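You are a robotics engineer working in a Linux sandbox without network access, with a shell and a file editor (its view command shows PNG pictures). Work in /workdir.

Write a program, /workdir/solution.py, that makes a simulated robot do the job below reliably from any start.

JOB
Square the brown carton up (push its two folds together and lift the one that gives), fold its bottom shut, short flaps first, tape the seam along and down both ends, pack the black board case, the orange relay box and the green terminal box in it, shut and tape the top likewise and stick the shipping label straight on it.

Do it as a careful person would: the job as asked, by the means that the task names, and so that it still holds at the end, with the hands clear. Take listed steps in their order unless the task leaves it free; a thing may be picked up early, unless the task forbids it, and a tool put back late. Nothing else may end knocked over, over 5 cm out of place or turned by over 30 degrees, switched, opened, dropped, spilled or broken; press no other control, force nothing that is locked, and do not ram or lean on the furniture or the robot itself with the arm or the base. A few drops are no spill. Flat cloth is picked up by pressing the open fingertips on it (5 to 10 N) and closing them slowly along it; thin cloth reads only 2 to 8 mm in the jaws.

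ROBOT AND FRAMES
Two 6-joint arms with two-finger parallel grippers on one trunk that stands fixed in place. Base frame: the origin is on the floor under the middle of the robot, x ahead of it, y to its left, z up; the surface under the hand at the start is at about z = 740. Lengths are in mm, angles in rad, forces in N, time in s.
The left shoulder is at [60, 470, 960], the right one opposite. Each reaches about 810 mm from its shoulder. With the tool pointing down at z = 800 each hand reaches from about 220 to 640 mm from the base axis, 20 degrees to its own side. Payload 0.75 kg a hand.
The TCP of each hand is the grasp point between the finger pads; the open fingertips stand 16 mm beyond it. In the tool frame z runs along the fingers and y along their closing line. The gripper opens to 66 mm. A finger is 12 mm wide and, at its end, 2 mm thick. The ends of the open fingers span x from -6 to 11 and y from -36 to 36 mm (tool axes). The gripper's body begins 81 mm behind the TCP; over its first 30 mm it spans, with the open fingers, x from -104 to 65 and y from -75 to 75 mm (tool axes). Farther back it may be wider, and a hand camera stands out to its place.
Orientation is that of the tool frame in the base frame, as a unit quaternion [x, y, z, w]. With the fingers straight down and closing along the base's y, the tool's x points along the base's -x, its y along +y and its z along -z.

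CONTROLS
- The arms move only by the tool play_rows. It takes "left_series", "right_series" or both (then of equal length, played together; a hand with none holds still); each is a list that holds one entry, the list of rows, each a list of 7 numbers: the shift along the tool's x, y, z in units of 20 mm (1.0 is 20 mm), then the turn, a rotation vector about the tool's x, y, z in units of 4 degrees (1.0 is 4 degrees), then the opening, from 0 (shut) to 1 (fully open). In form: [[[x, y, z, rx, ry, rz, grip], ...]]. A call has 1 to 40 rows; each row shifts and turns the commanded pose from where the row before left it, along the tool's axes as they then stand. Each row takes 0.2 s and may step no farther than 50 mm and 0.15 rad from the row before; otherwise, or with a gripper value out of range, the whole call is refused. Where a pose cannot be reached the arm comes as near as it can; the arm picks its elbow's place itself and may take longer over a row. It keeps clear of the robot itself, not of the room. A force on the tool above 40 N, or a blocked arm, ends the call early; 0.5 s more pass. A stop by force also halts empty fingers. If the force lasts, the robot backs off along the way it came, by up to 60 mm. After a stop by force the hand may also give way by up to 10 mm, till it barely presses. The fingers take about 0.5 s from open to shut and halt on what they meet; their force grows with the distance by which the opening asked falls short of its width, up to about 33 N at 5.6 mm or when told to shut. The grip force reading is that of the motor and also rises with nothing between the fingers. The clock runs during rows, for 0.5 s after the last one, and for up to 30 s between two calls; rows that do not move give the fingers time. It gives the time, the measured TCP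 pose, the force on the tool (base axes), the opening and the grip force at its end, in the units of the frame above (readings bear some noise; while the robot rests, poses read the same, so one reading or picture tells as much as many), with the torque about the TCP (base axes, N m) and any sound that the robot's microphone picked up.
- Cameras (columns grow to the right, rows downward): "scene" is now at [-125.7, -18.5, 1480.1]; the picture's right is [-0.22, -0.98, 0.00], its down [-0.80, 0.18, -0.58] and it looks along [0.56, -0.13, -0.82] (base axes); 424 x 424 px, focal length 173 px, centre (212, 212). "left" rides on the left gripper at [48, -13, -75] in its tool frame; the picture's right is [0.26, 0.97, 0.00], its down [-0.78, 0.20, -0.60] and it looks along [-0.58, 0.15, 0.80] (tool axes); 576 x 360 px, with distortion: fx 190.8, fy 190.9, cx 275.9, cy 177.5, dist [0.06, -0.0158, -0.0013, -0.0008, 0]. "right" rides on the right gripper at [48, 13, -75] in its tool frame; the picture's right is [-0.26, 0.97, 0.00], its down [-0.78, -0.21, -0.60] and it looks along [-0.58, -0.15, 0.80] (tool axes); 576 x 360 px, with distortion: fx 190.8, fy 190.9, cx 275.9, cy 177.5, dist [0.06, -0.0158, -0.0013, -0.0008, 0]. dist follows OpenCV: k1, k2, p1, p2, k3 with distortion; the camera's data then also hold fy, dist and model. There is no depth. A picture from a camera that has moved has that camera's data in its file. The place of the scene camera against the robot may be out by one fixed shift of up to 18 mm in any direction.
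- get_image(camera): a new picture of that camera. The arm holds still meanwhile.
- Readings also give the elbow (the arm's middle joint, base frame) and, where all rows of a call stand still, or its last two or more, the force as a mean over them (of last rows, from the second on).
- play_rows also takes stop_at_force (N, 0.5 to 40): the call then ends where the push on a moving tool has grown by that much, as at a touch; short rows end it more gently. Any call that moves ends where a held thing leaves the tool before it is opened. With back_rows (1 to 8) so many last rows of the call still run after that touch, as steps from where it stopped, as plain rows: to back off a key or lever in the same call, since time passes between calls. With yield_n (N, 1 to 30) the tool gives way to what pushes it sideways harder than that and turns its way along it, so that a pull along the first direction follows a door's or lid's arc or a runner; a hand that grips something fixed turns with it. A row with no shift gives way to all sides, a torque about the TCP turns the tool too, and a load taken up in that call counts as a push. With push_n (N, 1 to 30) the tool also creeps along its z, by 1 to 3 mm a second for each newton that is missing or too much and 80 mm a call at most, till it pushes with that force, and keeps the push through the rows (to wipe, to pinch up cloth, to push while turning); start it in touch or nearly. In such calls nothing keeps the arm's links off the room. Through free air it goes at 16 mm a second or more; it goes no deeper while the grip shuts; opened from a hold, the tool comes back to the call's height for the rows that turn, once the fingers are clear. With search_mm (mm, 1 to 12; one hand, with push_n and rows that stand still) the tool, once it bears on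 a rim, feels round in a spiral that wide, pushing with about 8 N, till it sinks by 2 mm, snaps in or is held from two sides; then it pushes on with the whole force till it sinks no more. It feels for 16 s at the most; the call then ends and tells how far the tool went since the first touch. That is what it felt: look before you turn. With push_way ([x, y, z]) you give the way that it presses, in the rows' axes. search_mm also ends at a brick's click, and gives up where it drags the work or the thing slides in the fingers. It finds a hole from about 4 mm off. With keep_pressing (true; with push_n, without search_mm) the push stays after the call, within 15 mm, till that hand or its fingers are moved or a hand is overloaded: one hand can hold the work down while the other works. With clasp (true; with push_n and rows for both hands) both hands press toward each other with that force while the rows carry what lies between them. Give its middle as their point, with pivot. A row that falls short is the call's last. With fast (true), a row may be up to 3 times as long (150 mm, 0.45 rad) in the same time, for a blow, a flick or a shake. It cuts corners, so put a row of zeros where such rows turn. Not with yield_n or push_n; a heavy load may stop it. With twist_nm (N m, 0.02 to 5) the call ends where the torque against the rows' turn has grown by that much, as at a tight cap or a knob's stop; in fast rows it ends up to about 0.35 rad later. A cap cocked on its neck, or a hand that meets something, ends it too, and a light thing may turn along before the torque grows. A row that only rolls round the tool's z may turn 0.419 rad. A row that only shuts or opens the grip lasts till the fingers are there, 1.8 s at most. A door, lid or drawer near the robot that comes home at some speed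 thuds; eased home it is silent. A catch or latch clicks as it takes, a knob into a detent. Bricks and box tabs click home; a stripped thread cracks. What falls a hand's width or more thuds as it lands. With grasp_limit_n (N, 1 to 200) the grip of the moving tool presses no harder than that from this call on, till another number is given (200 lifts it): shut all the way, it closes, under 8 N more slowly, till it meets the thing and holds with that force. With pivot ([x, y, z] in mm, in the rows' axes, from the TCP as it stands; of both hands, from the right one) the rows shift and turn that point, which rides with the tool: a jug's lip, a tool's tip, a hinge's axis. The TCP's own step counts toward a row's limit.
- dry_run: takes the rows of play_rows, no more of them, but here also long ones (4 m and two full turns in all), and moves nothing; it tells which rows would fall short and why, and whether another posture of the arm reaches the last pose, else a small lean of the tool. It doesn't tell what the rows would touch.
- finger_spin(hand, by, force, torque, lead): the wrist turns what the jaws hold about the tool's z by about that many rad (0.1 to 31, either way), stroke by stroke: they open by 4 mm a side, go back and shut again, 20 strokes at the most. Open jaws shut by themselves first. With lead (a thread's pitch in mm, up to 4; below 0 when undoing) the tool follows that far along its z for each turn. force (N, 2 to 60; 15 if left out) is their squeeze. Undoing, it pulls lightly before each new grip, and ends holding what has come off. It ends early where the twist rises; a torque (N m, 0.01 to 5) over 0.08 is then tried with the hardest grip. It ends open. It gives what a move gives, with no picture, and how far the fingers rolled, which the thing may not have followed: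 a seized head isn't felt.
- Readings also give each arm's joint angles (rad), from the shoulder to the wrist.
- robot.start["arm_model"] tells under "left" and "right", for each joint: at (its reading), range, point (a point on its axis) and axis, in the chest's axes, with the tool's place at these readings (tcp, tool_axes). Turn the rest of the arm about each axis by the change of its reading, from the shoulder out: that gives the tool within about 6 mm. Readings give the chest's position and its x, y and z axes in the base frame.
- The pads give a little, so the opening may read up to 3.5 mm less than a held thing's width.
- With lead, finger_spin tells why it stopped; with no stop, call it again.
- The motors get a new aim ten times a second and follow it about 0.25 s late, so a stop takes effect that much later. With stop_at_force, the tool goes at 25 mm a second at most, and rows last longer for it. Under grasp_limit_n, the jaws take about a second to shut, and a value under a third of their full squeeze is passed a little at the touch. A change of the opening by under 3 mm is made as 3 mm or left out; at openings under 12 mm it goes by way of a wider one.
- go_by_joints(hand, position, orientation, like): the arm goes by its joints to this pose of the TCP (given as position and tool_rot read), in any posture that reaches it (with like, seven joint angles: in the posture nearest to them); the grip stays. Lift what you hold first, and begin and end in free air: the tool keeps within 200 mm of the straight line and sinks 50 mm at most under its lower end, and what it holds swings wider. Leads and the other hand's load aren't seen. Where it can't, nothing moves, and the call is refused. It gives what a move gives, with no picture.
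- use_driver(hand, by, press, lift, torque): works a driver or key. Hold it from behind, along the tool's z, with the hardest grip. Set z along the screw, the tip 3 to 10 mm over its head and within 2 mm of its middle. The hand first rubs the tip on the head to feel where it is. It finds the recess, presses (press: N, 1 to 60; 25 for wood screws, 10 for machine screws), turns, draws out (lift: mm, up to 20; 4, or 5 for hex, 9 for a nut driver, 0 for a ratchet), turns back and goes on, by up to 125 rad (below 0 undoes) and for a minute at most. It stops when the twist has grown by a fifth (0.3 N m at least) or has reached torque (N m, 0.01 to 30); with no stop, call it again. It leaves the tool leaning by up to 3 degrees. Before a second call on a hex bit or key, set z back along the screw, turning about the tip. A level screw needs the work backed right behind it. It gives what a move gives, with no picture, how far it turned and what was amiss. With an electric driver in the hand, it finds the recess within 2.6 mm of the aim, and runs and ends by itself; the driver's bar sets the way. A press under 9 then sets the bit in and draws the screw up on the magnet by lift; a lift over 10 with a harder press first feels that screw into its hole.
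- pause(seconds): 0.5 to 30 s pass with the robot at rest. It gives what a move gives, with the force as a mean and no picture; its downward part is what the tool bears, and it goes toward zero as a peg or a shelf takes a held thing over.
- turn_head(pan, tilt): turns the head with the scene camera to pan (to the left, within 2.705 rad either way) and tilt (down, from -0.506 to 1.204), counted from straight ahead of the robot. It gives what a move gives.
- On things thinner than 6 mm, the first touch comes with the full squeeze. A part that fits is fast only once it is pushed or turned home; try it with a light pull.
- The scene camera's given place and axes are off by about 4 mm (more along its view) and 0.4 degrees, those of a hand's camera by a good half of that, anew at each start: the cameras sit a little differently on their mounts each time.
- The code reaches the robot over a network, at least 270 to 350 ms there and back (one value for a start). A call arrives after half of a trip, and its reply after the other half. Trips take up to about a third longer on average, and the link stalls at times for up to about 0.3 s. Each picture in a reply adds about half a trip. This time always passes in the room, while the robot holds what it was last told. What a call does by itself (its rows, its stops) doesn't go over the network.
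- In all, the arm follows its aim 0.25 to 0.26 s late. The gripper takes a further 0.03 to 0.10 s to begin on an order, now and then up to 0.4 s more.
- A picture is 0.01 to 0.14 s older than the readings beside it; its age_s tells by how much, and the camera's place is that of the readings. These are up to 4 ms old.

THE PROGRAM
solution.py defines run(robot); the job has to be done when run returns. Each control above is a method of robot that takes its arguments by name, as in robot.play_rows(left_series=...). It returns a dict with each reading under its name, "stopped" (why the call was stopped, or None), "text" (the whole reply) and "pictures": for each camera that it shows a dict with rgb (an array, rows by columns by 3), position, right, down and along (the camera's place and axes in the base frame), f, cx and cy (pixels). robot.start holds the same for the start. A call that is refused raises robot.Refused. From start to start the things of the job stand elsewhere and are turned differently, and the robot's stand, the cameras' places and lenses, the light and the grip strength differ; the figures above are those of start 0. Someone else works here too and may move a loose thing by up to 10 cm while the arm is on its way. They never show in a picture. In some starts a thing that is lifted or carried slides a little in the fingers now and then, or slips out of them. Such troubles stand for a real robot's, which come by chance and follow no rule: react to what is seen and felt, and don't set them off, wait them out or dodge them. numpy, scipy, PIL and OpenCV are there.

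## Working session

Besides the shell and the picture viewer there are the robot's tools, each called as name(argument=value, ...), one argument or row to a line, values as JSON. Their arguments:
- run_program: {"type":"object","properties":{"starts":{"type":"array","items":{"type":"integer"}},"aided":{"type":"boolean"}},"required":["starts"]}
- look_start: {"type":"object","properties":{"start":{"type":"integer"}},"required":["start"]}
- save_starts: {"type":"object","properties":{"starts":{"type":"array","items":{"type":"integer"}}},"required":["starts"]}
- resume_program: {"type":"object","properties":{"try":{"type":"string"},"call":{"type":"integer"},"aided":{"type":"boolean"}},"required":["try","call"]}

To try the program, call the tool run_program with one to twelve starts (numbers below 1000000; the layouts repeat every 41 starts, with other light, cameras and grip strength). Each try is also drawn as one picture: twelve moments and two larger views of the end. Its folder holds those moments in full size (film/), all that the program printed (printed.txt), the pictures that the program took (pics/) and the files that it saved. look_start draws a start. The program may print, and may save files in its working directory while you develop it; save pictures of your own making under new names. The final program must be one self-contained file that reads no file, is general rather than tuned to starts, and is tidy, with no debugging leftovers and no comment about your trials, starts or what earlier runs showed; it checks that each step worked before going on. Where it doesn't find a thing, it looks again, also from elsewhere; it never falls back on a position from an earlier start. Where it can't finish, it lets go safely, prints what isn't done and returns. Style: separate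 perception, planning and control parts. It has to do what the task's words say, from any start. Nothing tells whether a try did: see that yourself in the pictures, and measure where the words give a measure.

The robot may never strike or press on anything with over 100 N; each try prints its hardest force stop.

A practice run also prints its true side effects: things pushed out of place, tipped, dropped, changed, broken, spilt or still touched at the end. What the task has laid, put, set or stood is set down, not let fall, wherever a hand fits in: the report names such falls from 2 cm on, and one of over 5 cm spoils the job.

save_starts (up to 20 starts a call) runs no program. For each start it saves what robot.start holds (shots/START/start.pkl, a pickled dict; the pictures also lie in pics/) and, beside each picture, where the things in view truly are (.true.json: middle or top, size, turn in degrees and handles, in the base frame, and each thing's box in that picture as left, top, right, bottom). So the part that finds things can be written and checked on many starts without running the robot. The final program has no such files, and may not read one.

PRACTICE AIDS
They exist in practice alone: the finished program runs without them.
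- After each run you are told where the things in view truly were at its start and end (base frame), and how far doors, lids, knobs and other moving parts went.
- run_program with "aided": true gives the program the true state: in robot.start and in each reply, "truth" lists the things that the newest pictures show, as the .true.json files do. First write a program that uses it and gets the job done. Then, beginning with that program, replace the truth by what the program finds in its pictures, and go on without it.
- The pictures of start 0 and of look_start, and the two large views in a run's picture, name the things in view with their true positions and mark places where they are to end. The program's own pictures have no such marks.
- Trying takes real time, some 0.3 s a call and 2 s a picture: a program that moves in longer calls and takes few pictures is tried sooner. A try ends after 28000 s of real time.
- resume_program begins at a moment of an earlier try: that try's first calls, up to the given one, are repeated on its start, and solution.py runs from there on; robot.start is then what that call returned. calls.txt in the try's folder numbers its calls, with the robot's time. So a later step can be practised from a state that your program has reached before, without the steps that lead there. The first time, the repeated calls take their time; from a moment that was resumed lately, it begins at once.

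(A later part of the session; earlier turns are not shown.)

```bash
cd /workdir && ls && wc -l src/* && cat mk && cat lg
```

```text
__pycache__
cal
exp
lg
lgg
mk
pics
runs
shots
solution.py
src
src_old
start0
v
     1 src/ORDER
    31 src/body.py
    60 src/carton.py
   158 src/control.py
   159 src/dev.py
    87 src/eyes.py
   151 src/geo.py
    68 src/hands.py
    10 src/head.py
   361 src/job.py
   227 src/layout.py
   421 src/moves.py
   224 src/plan.py
   145 src/see.py
    55 src/things.py
   220 src/vision.py
  2378 total
#!/usr/bin/env python3
"""mk [RUN STEP [CALL]] [stop=N] [exp=file] | mk final"""
import sys,os,subprocess,time
os.chdir('/workdir'); a=[x for x in sys.argv[1:] if '=' not in x]; k=dict(x.split('=') for x in sys.argv[1:] if '=' in x)
text='\n\n'.join(open('src/%s.py'%f).read() for f in open('src/ORDER').read().split())
if a!=['final']:
    text+='\n\n'+open('src/dev.py').read()+(open(k['exp']).read() if 'exp' in k else ''); args=''
    if a:
        g={}; exec(compile(text,'x','exec'),g); d=os.path.basename(g['run_dir'](a[0]))
        n=[r[1] for r in g['records'](d) if r[0]=='step' and r[2]==int(a[1])][-1]
        args=',%r,%s,%s'%(d,a[1],a[2] if len(a)>2 else n); print('resume',d,'call',a[2] if len(a)>2 else n)
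    text+='\ndef run(robot): dev_run(robot%s,stop=%s)\n'%(args,k.get('stop'))
open('solution.py','w').write(text); compile(text,'solution.py','exec'); print(time.strftime('%T'),len(text.split('\n')),'lines')
#!/usr/bin/env python3
"""lg RUN [FROM [TO]] : whole log between calls; lg RUN s|e : summary / events only. RUN: last, 58, 58_17, _17 ; 58* = all starts"""
import sys,os,glob,re,time
ds=glob.glob('/workdir/runs/*'); num=lambda d:int(os.path.basename(d).split('_')[0]); run=sys.argv[1]; a=sys.argv[2:]
if run.startswith('_'): ds=[max((d for d in ds if d.endswith('_start'+run[1:])),key=num)]
elif '_' in run: x,y=run.split('_'); ds=[d for d in ds if num(d)==int(x) and d.endswith('_start'+y)]
elif '-' in run: x,y=run.split('-'); ds=sorted(d for d in ds if int(x)<=num(d)<=int(y))
else: n=max(map(num,ds)) if run=='last' else int(run); ds=sorted(d for d in ds if num(d)==n)
mode=a.pop(0) if a and a[0] in 'se' else ''; lo=int(a[0]) if a else 0; hi=int(a[1]) if len(a)>1 else 10**9
print(time.strftime('%T'))
for d in ds:
    print('==',os.path.basename(d)); n=0; step=''
    for l in open(d+'/log.txt'):
        m=re.match(r'!?[#*](\d+)',l) or re.search(r'^@.*#(\d+)',l)
        if m: n=int(m.group(1))
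        if not lo<=n<=hi or mode and l[0]=='#' or mode=='e' and l[0]=='*' and ' NO' not in l and 'layout' not in l: continue
        l=re.sub(' +',' ',l.rstrip())[:200]
        if mode=='e' and l[0]=='@' and l[:4]!='@end': step=l; continue
        if step and l[:4]!='@end': print(step)
        step=''; print(l)
```

```bash
cd /workdir && cat src/head.py src/geo.py src/carton.py src/things.py src/body.py
```

```text
import contextlib
import copy
import dataclasses
import functools
import itertools
import types

import cv2
import numpy as np
from scipy.spatial.transform import Rotation
# ---------------------------------------------------------------- geometry
X, Y, Z = np.eye(3)
HANDS = ("left", "right")


def vec(*v):
    return np.array(v, float)


def unit(v):
    v = np.asarray(v, float)
    return v / np.linalg.norm(v)


def rot(axis, degrees):
    return Rotation.from_rotvec(unit(axis) * np.radians(degrees)).as_matrix()


def rotvec(R):
    return Rotation.from_matrix(R).as_rotvec()


def from_rotvec(v):
    return Rotation.from_rotvec(v).as_matrix()


def axes(z, x=None, y=None):
    """Right-handed axes with the given z, and x (or y) as near as can be to the one given."""
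    z = unit(z)
    if x is not None:
        x = unit(x - z * (x @ z))
        y = np.cross(z, x)
    else:
        y = unit(y - z * (y @ z))
        x = np.cross(y, z)
    return np.column_stack([x, y, z])


class Pose:
    """A place and an orientation; a @ b chains two, a @ points carries points."""

    def __init__(self, p=(0, 0, 0), R=np.eye(3)):
        self.p, self.R = np.array(p, float), np.array(R, float)

    def __matmul__(self, other):
        if isinstance(other, Pose):
            return Pose(self.p + self.R @ other.p, self.R @ other.R)
        return np.asarray(other, float) @ self.R.T + self.p

    def inv(self):
        return Pose(-self.R.T @ self.p, self.R.T)

    def shifted(self, d):
        return Pose(self.p + d, self.R)

    def backed(self, mm):
        return Pose(self.p - mm * self.R[:, 2], self.R)

    def turned(self, R, about):
        return Pose(about + R @ (self.p - about), R @ self.R)

    def toward(self, other, t):
        return Pose(self.p + t * (other.p - self.p), self.R @ from_rotvec(t * rotvec(self.R.T @ other.R)))

    def gap(self, other):
        """Distance (mm) and angle (degrees) to another pose."""
        return np.linalg.norm(other.p - self.p), np.degrees(np.linalg.norm(rotvec(self.R.T @ other.R)))


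def wrap(degrees, period=360):
    return (degrees + period / 2) % period - period / 2


# ---------------------------------------------------------------- arm kinematics
SHOULDER = {"left": vec(60, 470, 960), "right": vec(60, -470, 960)}
SENSE = {"left": -1, "right": 1}
ELBOW_OFFSET, UPPER_ARM, FOREARM, HAND_LENGTH = 59.55, 300.0, 300.0, 199.7
JOINT_LOW = vec(-3.054, -1.815, 0.035, -3.054, -1.833, -3.054)
JOINT_HIGH = vec(3.054, 1.222, 3.107, 3.054, 2.199, 3.054)


def _rz(a):
    c, s = np.cos(a), np.sin(a)
    return np.array([[c, -s, 0], [s, c, 0], [0, 0, 1]])


def _ry(a):
    c, s = np.cos(a), np.sin(a)
    return np.array([[c, 0, s], [0, 1, 0], [-s, 0, c]])


def arm_chain(hand, q):
    """Elbow, wrist and tool pose at the six joint angles q."""
    s = SENSE[hand]
    R = _rz(s * q[0]) @ _ry(q[1])
    elbow = SHOULDER[hand] + R @ vec(ELBOW_OFFSET, 0, UPPER_ARM)
    R = R @ _ry(q[2])
    wrist = elbow + FOREARM * R[:, 2]
    R = R @ _rz(s * q[3]) @ _ry(q[4]) @ _rz(s * q[5])
    return elbow, wrist, Pose(wrist + HAND_LENGTH * R[:, 2], R)


def tool_pose(hand, q):
    return arm_chain(hand, q)[2]


def joint_torques(hand, q, forces):
    """The torques (N m) that forces (last joint affected, point, vector) put on the joints."""
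    s, shoulder = SENSE[hand], SHOULDER[hand]
    elbow, wrist, tool = arm_chain(hand, q)
    across, along = _rz(s * q[0])[:, 1], unit(wrist - elbow)
    pitch = from_rotvec(along * s * q[3]) @ across
    spins = np.array([s * Z, across, across, s * along, pitch, s * tool.R[:, 2]])
    points = np.array([shoulder, shoulder, elbow, wrist, wrist, wrist])
    return sum(1e-3 * (np.cross(at - points, force) * spins).sum(1) * (np.arange(6) <= last) for last, at, force in forces)


def weight_torques(hand, q):
    """The torques that the arm's own weight puts on its joints."""
    elbow, wrist, tool = arm_chain(hand, q)
    return joint_torques(hand, q, [(1, 0.33 * SHOULDER[hand] + 0.67 * elbow, -7.75 * Z),
                                   (2, 0.38 * elbow + 0.62 * wrist, -7.16 * Z), (4, tool @ vec(-13, 0, -89), -8.44 * Z)])


def solve_arm(hand, pose, near=None):
    """Elbow-up joint angles for a tool pose, the wrist as near as can be to `near`; None if too far."""
    s = SENSE[hand]
    w = pose.p - HAND_LENGTH * pose.R[:, 2] - SHOULDER[hand]
    upper, bend = np.hypot(ELBOW_OFFSET, UPPER_ARM), np.arctan2(ELBOW_OFFSET, UPPER_ARM)
    c = (w @ w - upper ** 2 - FOREARM ** 2) / (2 * upper * FOREARM)
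    if abs(c) > 1:
        return None
    knee = np.arccos(c)
    swing = np.arctan2(w[1], w[0])
    lift = np.arctan2(np.hypot(w[0], w[1]), w[2]) - np.arctan2(FOREARM * np.sin(knee), upper + FOREARM * c)
    M = (_rz(swing) @ _ry(lift + knee)).T @ pose.R
    a, b, g = np.arctan2(M[1, 2], M[0, 2]), np.arccos(np.clip(M[2, 2], -1, 1)), np.arctan2(M[2, 1], -M[2, 0])
    near = vec(0, 0, 0, 0, 1, 0) if near is None else near
    options = []
    for wrist in ((a, b, g), (a + np.pi, -b, g + np.pi)):
        q = vec(s * swing, lift - bend, knee + bend, s * wrist[0], wrist[1], s * wrist[2])
        q[[3, 5]] = near[[3, 5]] + wrap(q[[3, 5]] - near[[3, 5]], 2 * np.pi)
        options.append(q)
    return min(options, key=lambda q: np.abs(q - near)[3:].sum())


def joint_room(q):
    """How far (rad) the nearest joint is from its end, or the elbow from being stretched."""
    if q is None:
        return -1.0
    return min((q - JOINT_LOW).min(), (JOINT_HIGH - q).min(), q[2] - 0.3)
# ---------------------------------------------------------------- models: the carton
BENCH = 740.0                                  # height of the bench top
LENGTH, WIDTH, HEIGHT, BOARD, FLAP = 220.0, 150.0, 96.0, 3.2, 76.0
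SUNK = 3.6                                     # a short flap's crease lies that much below a long flap's
FRONT, RIGHT, BACK, LEFT = range(4)
LYING, BOTTOM_UP, UPRIGHT = 0.0, HEIGHT / 2 + FLAP, (HEIGHT + BOARD) / 2       # standing, its middle is that high
OPEN_FLAPS, SHUT_FLAPS = (0.0,) * 4, (90.0,) * 4
WALL_AXES = np.column_stack([-X, Z, Y])


def resting(x, y, turn):
    return Pose((x, y, BENCH), rot(Z, turn))


def place_of(pose):
    """x, y and turn of a pose."""
    return vec(*pose.p[:2], np.degrees(np.arctan2(pose.R[1, 0], pose.R[0, 0])))


@dataclasses.dataclass
class Carton:
    """The carton. Its pose lies in its middle: x to the right wall, y to the back wall, z to the upper flaps.

    Lying, it rests on its front wall, whose middle is the place, and its bottom flaps are the upper ones.
    angle is that of the front left corner. A flap's angle is 0 when open and 90 when shut."""
    place: np.ndarray
    stance: float = LYING
    angle: float = 2.0
    upper: tuple = OPEN_FLAPS

    def __post_init__(self):
        self.pose = resting(*self.place) @ Pose(self.stance * Z)
        if self.stance == LYING:
            self.pose = self.pose @ Pose(BOARD * Z, rot(X, 90)) @ Pose(WIDTH / 2 * rot(Z, self.angle)[:, 0])
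        self.top = self.pose @ Pose(UPRIGHT * Z)

    def but(self, **changes):
        return dataclasses.replace(self, **changes)

    def wall(self, side):
        """The middle of a wall: x along its creases, y to its upper flap, z inward."""
        middle = WIDTH / 2 * rot(Z, self.angle)[:, 0] if side in (FRONT, BACK) else LENGTH / 2 * X
        heading = 180 * (side // 2) + self.angle * (side % 2)
        return self.pose @ Pose(middle if side in (RIGHT, BACK) else -middle, rot(Z, heading) @ WALL_AXES) @ Pose(-BOARD / 2 * Z)

    def flap(self, side, fold, end=1):
        """The middle of the crease of an upper flap (end 1) or a lower one (-1), with the wall's axes folded along."""
        return self.wall(side) @ Pose(end * (HEIGHT / 2 - SUNK * (side % 2)) * Y, rot(X, end * fold))

    def blocks(self):
        """The twelve panels: wall, upper flap and lower flap of each side."""
        blocks = []
        for side, span in enumerate((LENGTH, WIDTH) * 2):
            blocks.append((self.wall(side), vec(span / 2, HEIGHT / 2 - SUNK * (side % 2), BOARD / 2)))
            for end, fold in ((1, self.upper[side]), (-1, 90 * (self.stance == UPRIGHT))):
                blocks.append((self.flap(side, fold, end) @ Pose(end * FLAP / 2 * Y), vec(span / 2 - 3, FLAP / 2, BOARD / 2)))
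        return blocks

    def painted(self):
        return {"card": self.blocks()}
# ---------------------------------------------------------------- models: the other things
def block(low, high):
    """A block is the pose of its middle and half its size."""
    low, high = np.array(low, float), np.array(high, float)
    return Pose((low + high) / 2), (high - low) / 2


def disc(x, y, radius, low, high, count):
    """Blocks that together make an upright cylinder."""
    half = vec(radius, radius * np.tan(np.pi / 2 / count), (high - low) / 2)
    return [(Pose((x, y, (low + high) / 2), rot(Z, 180 * k / count)), half) for k in range(count)]


def placed(pose, blocks):
    return [(pose @ place, half) for place, half in blocks]


def lattice(*ranges):
    return np.array(list(itertools.product(*(np.linspace(*r) for r in ranges))))


def points_on(blocks, spacing=40):
    return np.vstack([pose @ lattice(*((-h, h, int(2 * h / spacing) + 2) for h in half)) for pose, half in blocks])


class Shape:
    """A rigid thing: a few blocks that hold it, and its blocks by their paint. Its origin lies on the bench when it rests."""

    def __init__(self, name, period, hull, **parts):
        self.name, self.period, self.hull, self.parts = name, period, hull, parts
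        self.size = np.ptp(points_on(hull), axis=0)

    def painted(self, pose):
        return {paint: placed(pose, blocks) for paint, blocks in self.parts.items()}


def small_box(name, paint, *size):
    half = vec(*size) / 2
    body = [(Pose(half[2] * Z), half)]
    return Shape(name, 180, body, **{paint: body}, print=[(Pose(size[2] * Z), half * vec(0.86, 0.78, 0))])


BOXES = (small_box("black board case", "black", 120, 54, 26), small_box("orange relay box", "orange", 82, 50, 34),
         small_box("green terminal box", "green", 72, 46, 30))
LABEL = Shape("shipping label", 180, [block((-57, -38, 0), (57, 38, 0))], white=[block((-57, -38, 0), (57, 38, 0))])
LABEL_ON_FEEDER = Pose((-27, 0, 74.5))         # x runs from the label's free end into the feeder
FEEDER = Shape("label feeder", 360, [block((-59, -60, 0), (59, 60, 75)), block((-86, -38, 70), (-59, 38, 75))],
               black=[block((-51, -59, 0), (56, 59, 72))], white=placed(LABEL_ON_FEEDER, LABEL.hull))
GUN = Shape("tape gun", 360, [block((-152, -28, 12), (-20, -5, 45)), block((-35, -45, 0), (93, 64, 56)),
                              block((93, -63, 0), (154, 10, 56))],
            steel=[block((-35, -36, 0), (110, -15, 3)), block((95, -63, 0), (154, -30, 3))],
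            tape=disc(39.4, 10.6, 53, 4.5, 53.5, 12), hub=disc(39.4, 10.6, 35, 54, 55, 4), roller=disc(141, -50, 13, 4.5, 53.5, 2),
            blue=[(Pose((-85, -16.4, 28.5)), vec(65, 11, 16) - cut) for cut in ((1, 3, 0), (1, 0, 3))])
ROLLER = vec(141, -50, 29)                     # the middle of the gun's roller
GUN_GRIP = Pose((-55, -17, 20), axes(-Z, x=X))  # the tool's pose on the gun
# ---------------------------------------------------------------- models: the robot's body
OPEN = 66.0                                    # the gripper's widest opening
FINGER_POINTS = np.vstack([lattice((-back, fore, 2), (0, thick, 2), (z, z, 1)) for z, back, fore, thick in
                           ((16, 4, 8, 2), (-4, 11, 15, 8), (-24, 18, 22, 14), (-45, 25, 30, 20), (-68, 25, 28, 24))])
PALM_POINTS = np.vstack([lattice((-20, 20, 2), (-75, 75, 7), (-81, -105, 2)),        # the fingers' rail
                         lattice((45, 68, 2), (-28, 28, 3), (-72, -95, 2)),          # the camera
                         lattice((-104, -40, 3), (-25, 25, 2), (-90, -150, 3)),      # the bracket behind
                         lattice((-32, 32, 2), (-32, 32, 2), (-130, -220, 4))])      # the wrist
HAND_BLOCKS = [block((-20, -75, -105), (68, 75, -78)), block((-104, -32, -225), (32, 32, -90))]
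CAMERA = {hand: Pose((48, 13 * s, -75), axes(vec(-0.58, -0.15 * s, 0.8), x=vec(-0.26 * s, 0.97, 0)))
          for hand, s in SENSE.items()}


def hand_points(opening):
    """Points on the hand's skin, in the tool frame."""
    finger = FINGER_POINTS + opening / 2 * Y
    return np.vstack([PALM_POINTS, finger, finger * vec(1, -1, 1)])


def finger_blocks(tool, opening):
    return [(tool @ Pose((2, side * (opening / 2 + thick / 2), z)), vec(wide, thick / 2 + 1, long)) for side in (-1, 1)
            for z, long, wide, thick in ((6, 11, 12, 8), (-17, 12, 19, 16), (-55, 26, 27, 28))]


def arm_blocks(hand, q, opening):
    """Blocks that hold a whole arm."""
    elbow, wrist, tool = arm_chain(hand, q)
    blocks = finger_blocks(tool, opening) + [(tool @ pose, half) for pose, half in HAND_BLOCKS]
    for a, b in ((SHOULDER[hand], elbow), (elbow, wrist)):
        blocks.append((Pose((a + b) / 2, axes(b - a, x=vec(0.6, 0.7, 0.1))), vec(38, 38, np.linalg.norm(b - a) / 2 + 20)))
    return blocks
```

```bash
cd /workdir && cat src/vision.py src/see.py
```

```text
# ---------------------------------------------------------------- perception: cameras, outlines and patterns
# For each paint: its colour; the mix of channels that is high on it; the least of that inside and the most outside;
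# and how bright what lies outside has to be for an edge to count.
PAINTS = {"card": ((150, 120, 80), (1, 0, -1), 15, 8, 60), "orange": ((190, 105, 30), (1, 0, -2), 25, 25, 45),
          "green": ((35, 125, 60), (-1, 2, -1), 45, 45, 45), "blue": ((30, 80, 140), (0, -2, 2), 36, 38, 0),
          "tape": ((190, 115, 35), (1, 0, -1), 50, 80, 0),
          "black": ((30, 32, 36), (-0.3, -0.4, -0.3), -70, -50, 0), "white": ((225, 225, 215), (0.3, 0.3, 0.4), 130, 200, 0),
          "print": ((205, 205, 185),), "hub": ((50, 95, 150),), "steel": ((90, 95, 100),), "roller": ((90, 60, 25),),
          "bench": ((125, 150, 162),)}
CORNERS = np.array(list(itertools.product((-1, 1), repeat=3)))
OPPONENTS = np.array([(0.25, 0.25, 0.25), (0.8, 0, -0.8), (-0.5, 1, -0.5)], np.float32).T


class View:
    """A picture and the camera that took it; hidden are blocks that may stand in its way."""

    def __init__(self, picture, mount=Pose(), arm=None, hidden=()):
        self.rgb = cv2.GaussianBlur(np.asarray(picture["rgb"], np.float32), (0, 0), 0.7)
        self.focal = vec(picture["f"], picture.get("fy", picture["f"]))
        self.centre = vec(picture["cx"], picture["cy"])
        self.dist = np.array(picture.get("dist", np.zeros(5)), float)
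        self.given = Pose(picture["position"], axes(picture["along"], x=np.array(picture["right"], float)))
        self.camera, self.pose, self.hidden = "scene", self.given @ mount, list(hidden)
        if arm is not None:
            self.camera, self.q_read = arm.hand, arm.q_read
            self.on_tool = tool_pose(arm.hand, arm.q_read).inv() @ self.given
            self.pose = self.calibrated(arm.zero, mount)

    def coarse(self):
        """The view at half its size, in which the soft edges of what is near the lens are sharp."""
        view = copy.copy(self)
        view.rgb, view.focal, view.centre = cv2.pyrDown(self.rgb), self.focal / 2, self.centre / 2
        return view

    def calibrated(self, zero, mount):
        if self.camera == "scene":
            return self.given @ mount
        return tool_pose(self.camera, self.q_read + zero) @ self.on_tool @ mount

    def project(self, points, pose=None):
        pose = pose or self.pose
        c = (points - pose.p) @ pose.R
        depth = np.maximum(c[..., 2], 1e-3)
        x, y = c[..., 0] / depth, c[..., 1] / depth
        k1, k2, p1, p2, k3 = self.dist
        r2 = np.minimum(x * x + y * y, 4.2)
        gain = 1 + r2 * (k1 + r2 * (k2 + r2 * k3))
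        bent = np.stack([x * gain + 2 * p1 * x * y + p2 * (r2 + 2 * x * x),
                         y * gain + p1 * (r2 + 2 * y * y) + 2 * p2 * x * y], -1)
        return np.clip(self.centre + self.focal * bent, -1e4, 1e4)

    def sample(self, uv):
        """The colours at rows of pixels; black outside the picture."""
        uv = uv.astype(np.float32)
        return cv2.remap(self.rgb, uv[..., 0], uv[..., 1], cv2.INTER_LINEAR)

    def colours(self, points):
        """The colours at these points, and which of them can be seen."""
        rgb = self.sample(self.project(points)[None])[0]
        return rgb, (rgb.max(1) > 35) & ~self.hides(points)

    def hides(self, points):
        return rays_hit(self.hidden, self.pose.p, points.reshape(-1, 3), 1).reshape(points.shape[:-1])

    def from_above(self, height, low, high, scale):
        """The picture as a map of the bench, right for what lies at that height; and each cell's place."""
        x, y = np.meshgrid(np.arange(low[0], high[0], scale), np.arange(low[1], high[1], scale), indexing="ij")
        places = np.stack([x, y, np.full_like(x, height)], -1)
        return self.sample(self.project(places)), places


def rays_hit(blocks, eye, points, limit=np.inf):
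    """Whether the rays from the eye through the points meet a block (pose, half size); limit 1 is at the point."""
    hit = np.zeros(len(points), bool)
    for pose, half in blocks:
        origin, way = (eye - pose.p) @ pose.R, (points - eye) @ pose.R
        way[np.abs(way) < 1e-9] = 1e-9
        a, b = (-half - 1e-3 - origin) / way, (half + 1e-3 - origin) / way
        enter, leave = np.maximum.reduce(list(np.minimum(a, b).T)), np.minimum.reduce(list(np.maximum(a, b).T))
        hit |= (enter < leave) & (enter < limit) & (leave > 0)
    return hit


class Outline:
    """Points on the outline of the blocks of one paint as an eye sees it, each tied to its block."""

    def __init__(self, painted, paint, eye, hidden, spacing):
        self.paint, blocks, found = paint, painted[paint], [np.zeros((0, 14))]
        for index, (pose, half) in enumerate(blocks):
            origin = (eye - pose.p) @ pose.R
            for a, side_b, side_c in itertools.product(range(3), (-1, 1), (-1, 1)):
                b, c = (a + 1) % 3, (a + 2) % 3
                sees_b, sees_c = side_b * origin[b] > half[b], side_c * origin[c] > half[c]
                if half[a] < spacing / 2 or sees_b == sees_c:
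                    continue
                count = int(2 * half[a] / spacing)
                local = np.zeros((count, 3))
                local[:, a] = half[a] * ((2 * np.arange(count) + 1) / count - 1)
                local[:, b], local[:, c] = side_b * half[b], side_c * half[c]
                out = np.cross(np.eye(3)[a], local - origin)
                out *= (np.sign(side_b * out[:, b] + side_c * out[:, c]) / np.linalg.norm(out, axis=1))[:, None]
                shown = c if sees_b else b
                rim = 2 * half[shown] * np.abs(out[:, shown]) * (half[shown] < 2)
                found.append(np.column_stack([np.full(count, index), local, pose @ local, out @ pose.R.T,
                                              np.tile(pose.R[:, a], (count, 1)), rim]))
        found = np.vstack(found)
        points, out = found[:, 4:7], found[:, 7:10]
        distance = np.linalg.norm(points - eye, axis=1)[:, None]
        before = hidden + [item for other in painted if other != paint for item in painted[other]]
        found = found[~(rays_hit(blocks, eye, points + 0.3 * out) | rays_hit(blocks, eye, points + 0.02 * distance * out)
                        | rays_hit(before, eye, points, 0.97))]
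        self.index, self.local, self.points = found[:, 0].astype(int), found[:, 1:4], found[:, 4:7]
        self.out, self.along = found[:, 7:10], found[:, 10:13]
        self.rim = found[:, 13]                # how broad a board's cut edge shows beside the point

    def moved(self, painted):
        blocks = painted[self.paint]
        R, p = np.array([pose.R for pose, _ in blocks]), np.array([pose.p for pose, _ in blocks])
        return np.einsum("nij,nj->ni", R[self.index], self.local) + p[self.index]


def find_edges(view, pose, outline, reach):
    """Near each outline point, the place where its paint ends: pixels, normals, which were found and which in view."""
    _, mix, inside, outside, lit = PAINTS[outline.paint]
    uv = view.project(outline.points, pose)
    tangent = view.project(outline.points + 0.5 * outline.along, pose) - uv
    normal = tangent[:, ::-1] * vec(-1, 1) / (np.linalg.norm(tangent, axis=1)[:, None] + 1e-9)
    normal *= np.sign(((view.project(outline.points + 0.5 * outline.out, pose) - uv) * normal).sum(1))[:, None]
    steps = np.arange(-reach - 3, reach + 3.01, 0.5)
    line = uv[:, None] + normal[:, None] * steps[None, :, None]
    rgb = view.sample(line)
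    framed = ((line > 1) & (line < vec(*view.rgb.shape[1::-1]) - 2)).all(2)
    ink, value = np.where(framed, rgb @ vec(*mix), np.nan), rgb.mean(2)
    fall = np.nan_to_num(ink[:, :-4] - ink[:, 4:], nan=-1)
    fall[:, :4] = fall[:, -4:] = -1
    n, i = np.arange(len(uv)), np.clip(fall.argmax(1), 1, fall.shape[1] - 4)
    before, peak, after = fall[n, i - 1], fall[n, i], fall[n, i + 1]
    offset = steps[i + 2] + 0.25 * (before - after) / np.minimum(before - 2 * peak + after, -1e-6)
    inner, outer = np.maximum(i - 3, 0), i + 7
    in_view = framed[:, len(steps) // 2] & ((outline.points - pose.p) @ pose.R[:, 2] > 20)
    found = (in_view & (peak > 12) & (before > 0) & (after > 0) & (ink[n, inner] > inside) & (ink[n, outer] < outside)
             & (value[n, outer] >= lit))
    return uv + normal * offset[:, None], normal, found, in_view


def fit_outline(views, model, guess, spread, reaches=(12, 8, 5, 3), cameras=None, spacing=6.0):
    """Fit model(parameters) -> painted blocks to the edges in the views; spread is how far each may be off the guess.

    Gives the parameters and, for each view, how many outline points agree and how many are in view."""
    cameras = cameras or (lambda _: [view.pose for view in views])
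    guess, spread, x = np.array(guess, float), np.array(spread, float), np.zeros(len(guess))
    for reach in reaches:
        painted, matches = model(guess + x * spread), []
        for number, (view, pose) in enumerate(zip(views, cameras(guess + x * spread))):
            for paint in (paint for paint in painted if len(PAINTS[paint]) > 1):
                outline = Outline(painted, paint, pose.p, view.hidden, spacing)
                if len(outline.points):
                    pixels = reach if view.camera != "scene" else max(2, reach / 3)
                    uv, normal, found, in_view = find_edges(view, pose, outline, pixels)
                    blur = view.focal[0] * outline.rim / np.linalg.norm(outline.points - pose.p, axis=1)
                    matches.append((number, outline, uv, normal, found / (1 + 2 * blur), in_view))

        def misses(x):
            painted, poses = model(guess + x * spread), cameras(guess + x * spread)
            return [((views[number].project(outline.moved(painted), poses[number]) - uv) * normal).sum(1) * weight
                    for number, outline, uv, normal, weight, _ in matches] + [np.zeros(1)]

        scale = reach / 6
        for _ in range(3):
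            miss = np.concatenate(misses(x))
            slopes = np.column_stack([np.concatenate(misses(x + 1e-3 * e)) - miss for e in np.eye(len(x))]) / 1e-3
            trust = 1 / (1 + (miss / scale) ** 2) / (1 + scale) ** 2
            information = slopes.T @ (trust[:, None] * slopes) + np.eye(len(x))
            x = x - np.linalg.solve(information, slopes.T @ (trust * miss) + x)
    counts = np.zeros((len(views), 2), int)
    for miss, (number, *_, weight, in_view) in zip(misses(x), matches):
        counts[number] += ((np.abs(miss) < 1.5 * weight) & (weight > 0)).sum(), in_view.sum()
    return guess + x * spread, counts


def draw_pattern(painted, eye, centre, scale):
    """The blocks as a map at the centre's height shows them to the eye, on a strip of bench; and where that is drawn."""
    spots = {paint: [eye[:2] + ((corners - eye) * ((centre[2] - eye[2]) / (corners[:, 2:] - eye[2])))[:, :2] - centre[:2]
                     for pose, half in blocks for corners in [pose @ (CORNERS * half)]] for paint, blocks in painted.items()}
    half = (np.abs(np.vstack(sum(spots.values(), []))).max(0) / scale).astype(int) + 5
    canvas = np.zeros((*(3 * (2 * half + 1)), 4), np.float32)
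    canvas[..., :3] = PAINTS["bench"][0]
    for paint, hulls in spots.items():
        for spot in hulls:
            cells = np.round(16 * (3 * (spot / scale + half) + 1))[:, ::-1].astype(np.int32)
            cv2.fillConvexPoly(canvas, cv2.convexHull(cells), (*PAINTS[paint][0], 1), shift=4)
    canvas = cv2.GaussianBlur(cv2.resize(canvas, None, fx=1 / 3, fy=1 / 3, interpolation=cv2.INTER_AREA), (0, 0), 4 / scale)
    return canvas[..., :3] @ OPPONENTS, cv2.dilate(np.float32(canvas[..., 3] > 0.3), np.ones((7, 7))), half


def match_pattern(view, model, height, middle, spread, turns, scale):
    """The place, within spread of the middle, and the turn at which model(x, y, turn) is likest to the view; and how like."""
    patterns = [draw_pattern(model(*middle, turn), view.pose.p, vec(*middle, height), scale) for turn in turns]
    border = np.max([half for *_, half in patterns], axis=0)
    cells = border + np.ceil(spread / scale).astype(int)
    image, places = view.from_above(height, middle - scale * cells, middle + scale * (cells + 0.5), scale)
    image[view.hides(places) | (image.max(2) == 0)] = PAINTS["bench"][0]
    image = image @ OPPONENTS
    best = (None, -1.0)
    for turn, (pattern, mask, half) in zip(turns, patterns):
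        (top, left), (bottom, right) = border - half, image.shape[:2] - border + half
        likeness = cv2.matchTemplate(image[top:bottom, left:right], pattern, cv2.TM_CCOEFF_NORMED, mask=mask)
        likeness[~(np.abs(likeness) <= 1)] = 0
        _, peak, _, (column, row) = cv2.minMaxLoc(likeness)
        if peak > best[1]:
            best = (np.r_[middle + scale * (vec(row, column) - cells + border), turn], peak)
    return best


def search(view, model, height, middle, spread, turns):
    """Where the view shows model(x, y, turn), within spread of the middle, and how like it that is (1 at the most)."""
    place, _ = match_pattern(view, model, height, middle, spread, turns, 5.0)
    place, _ = match_pattern(view, model, height, place[:2], vec(60, 60), turns, 5.0)
    place, _ = match_pattern(view, model, height, place[:2], vec(18, 18), place[2] + np.arange(-12, 13, 4), 3.0)
    return match_pattern(view, model, height, place[:2], vec(6, 6), place[2] + np.arange(-4, 4.1, 1), 2.0)
# ---------------------------------------------------------------- perception: the things on the bench
ZERO_SPREAD = np.radians(vec(2, 2, 2, 4, 3, 3))
MOUNT_SPREAD = vec(2.3, 2.3, 4, 0.25, 0.25, 0.25)
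HEAD_SPREAD = vec(11, 11, 12, 0.4, 0.4, 0.4)
WHOLE_BENCH = vec(485, -180), vec(235, 570)    # its middle and half its size
BENCH_PARTS = [(vec(485, y), vec(235, 150)) for y in (240, -40, -320, -600)]
NEARBY = vec(130, 130)


def small_pose(x):
    return Pose(x[:3], from_rotvec(np.radians(x[3:])))


def agreement(counts, least=20):
    """The share of an outline that the views bear out."""
    agree, in_view = counts.sum(0)
    return agree / max(in_view, least)


def calibrate(views, carton):
    """From views of the flat carton: each camera's joint zeros and mount, the carton, and how well each view agrees."""
    def parts(p):
        return {"left": (p[3:9], small_pose(p[9:15])), "right": (p[15:21], small_pose(p[21:27])), "scene": (None, small_pose(p[27:]))}

    def cameras(p):
        found = parts(p)
        return [view.calibrated(*found[view.camera]) for view in views]

    spread = np.r_[15, 15, 3, ZERO_SPREAD, MOUNT_SPREAD, ZERO_SPREAD, MOUNT_SPREAD, HEAD_SPREAD]
    p, counts = fit_outline(views, lambda p: carton.but(place=p[:3]).painted(), np.r_[carton.place, np.zeros(30)], spread,
                            (36, 28, 20, 14, 10, 6, 4, 3), cameras)
    for view, pose in zip(views, cameras(p)):
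        view.pose = pose
    return parts(p), carton.but(place=p[:3]), counts[:, 0] / np.maximum(counts[:, 1], 30)


def other_way_round(flat):
    return flat.but(place=np.r_[(resting(*flat.place) @ (WIDTH * X))[:2], wrap(flat.place[2] + 180)])


def slot_darkness(views, flat):
    """How much darker than the card the views are where the flat carton's slots ought to be."""
    slot = lattice((WIDTH - LENGTH / 2, 0, 1), (60, 115, 12), (12, 0, 1))
    slots, ratios = np.vstack([slot, slot * vec(1, -1, 1)]), [1.0]
    for view in views:
        rgb, seen = zip(*(view.colours(resting(*flat.place) @ (slots + offset * X)) for offset in (-16, 16, -3, -1, 1, 3)))
        value = np.mean(rgb, axis=2)
        ratios += list((value[2:].min(0) / (value[:2].min(0) + 1))[seen[0] & seen[1]])
    return 1 - np.median(ratios)


def search_carton(view, carton, middle, spread, turns):
    place, likeness = search(view, lambda *p: carton.but(place=p).painted(), carton.pose.p[2], middle, spread, turns)
    return carton.but(place=place), likeness


def fit_carton(views, carton, give=5.0):
    """The carton as the views show it near where it is thought to be, its corner within give degrees; and their agreement."""
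    def changed(p):
        return carton.but(place=p[:3], angle=p[3], upper=tuple(p[4:]))

    flaps = np.where((np.array(carton.upper) > 80) | (carton.stance == LYING), 0.1, 6)
    p, counts = fit_outline(views, lambda p: changed(p).painted(), np.r_[carton.place, carton.angle, carton.upper],
                            np.r_[12, 12, 4, give, flaps], (30, 20, 12, 7, 4, 3))
    return changed(p), agreement(counts, 60)


def search_thing(view, shape, middle, spread):
    place, likeness = search(view, lambda *p: shape.painted(resting(*p)), BENCH + 0.8 * shape.size[2], middle, spread,
                             np.arange(0, shape.period, 12.0))
    return resting(*place), likeness


def fit_thing(views, shape, pose):
    """A thing that lies level, as the views show it near that pose; and their agreement."""
    p, counts = fit_outline(views, lambda p: shape.painted(pose @ Pose((*p[:2], 0), rot(Z, p[2]))), np.zeros(3), vec(5, 5, 4),
                            (20, 14, 9, 6, 4, 3), spacing=4.0)
    return pose @ Pose((*p[:2], 0), rot(Z, p[2])), agreement(counts)


def fit_gun_grip(views, tool, grip):
    """The tool's pose on the gun that it holds; the gun mostly pivots about the closing line. And the views' agreement."""
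    last = grip.inv() @ GUN_GRIP
    guess = np.r_[last.p, np.degrees(rotvec(last.R))] * vec(1, 0, 1, 0, 1, 0)
    p, counts = fit_outline(views, lambda p: GUN.painted(tool @ small_pose(p) @ GUN_GRIP.inv()), guess, vec(5, 1, 4, 2, 7, 1),
                            (24, 16, 10, 6, 4, 3), spacing=4.0)
    return GUN_GRIP @ small_pose(p).inv(), agreement(counts)


def share_of(views, points, paint):
    """The share of those points in sight that have the colour of tape, of card or of print; NaN if few are in sight."""
    rgb, seen = (np.concatenate(part) for part in zip(*(view.colours(points) for view in views)))
    blueness = (rgb[seen, 2] + 1) / (rgb[seen, 0] + 1)
    low, high = {"tape": (0, 0.36), "card": (0.3, 0.75), "print": (0.75, 1.12)}[paint]
    return np.mean((blueness > low) & (blueness < high)) if seen.sum() > len(points) / 4 else np.nan


def tape_spots(carton):
    """Points that the tape has to cover: on the seam, on the left end and on the right end."""
    down = lattice((LENGTH / 2 + BOARD, 0, 1), (-8, 8, 3), (-42, -14, 6))
    return [carton.top @ points for points in (lattice((-100, 100, 21), (-8, 8, 3), (0, 0, 1)), down * vec(-1, 1, 1), down)]


class BenchMap:
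    """The bench top as a view shows it round the things on it, given as points, and the leaflet that stands at its back."""
    LOW, HIGH, CELL = vec(100, -1000), vec(900, 550), 5.0

    def __init__(self, view, things):
        rgb, places = view.from_above(BENCH, self.LOW, self.HIGH, self.CELL)
        value = rgb.sum(2) + 1
        tint = (rgb[..., 2] - rgb[..., 0]) / value
        covered = rays_hit([(pose, half + 14) for pose, half in view.hidden], view.pose.p, places.reshape(-1, 3)).reshape(tint.shape)
        x, y = places[..., 0], places[..., 1]
        middle = ~covered & (np.abs(x - 450) < 130) & (np.abs(y + 250) < 420) & (tint > 0.03)
        bare = (np.abs(tint - np.median(tint[middle])) < 0.042) & (value > 0.5 * np.median(value[middle]))
        other = cv2.morphologyEx(np.uint8(~bare & ~covered), cv2.MORPH_OPEN, np.ones((9, 15))) > 0
        back = other & (x > 520) & (y > -480) & (y < 60)
        foot = x[back].min() if back.any() else self.HIGH[0]
        side = y[back & (x < foot + 70)].max() if back.any() else 0
        self.leaflet = Pose((foot, side - 230, BENCH), rot(Y, 27)) @ Pose((100, 0, 120)), vec(100, 230, 180)
        _, patches = cv2.connectedComponents(cv2.morphologyEx(np.uint8(bare & ~covered), cv2.MORPH_OPEN, np.ones((5, 5))))
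        top = places[np.isin(patches, patches[middle & (patches > 0)])]
        self.near, self.left = np.percentile(top[:, 0], 0.5) - 5, max(top[:, 1].max() + 5, things[:, 1].max() - 10)

    def free(self, points):
        """How far each point lies within the bench's near and left edges."""
        return np.minimum(points[:, 0] - self.near, self.left - points[:, 1])


class World:
    """What is known of the bench: the carton, the things that rest on it and the things in the hands."""

    def __init__(self):
        self.carton, self.map = None, None
        self.places = {}                       # a shape's pose
        self.loads = {}                        # for a hand: a shape and the tool's pose on it

    def blocks(self, *without):
        blocks = [] if self.carton is None or Carton in without else self.carton.blocks()
        return blocks + [item for shape, pose in self.places.items() if shape not in without for item in placed(pose, shape.hull)]

    def load(self, hand, tool, *without):
        """The blocks of what a hand holds when its tool is there."""
        shape, grip = self.loads.get(hand, (None, None))
        return [] if shape is None or shape in without else placed(tool @ grip.inv(), shape.hull)
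```

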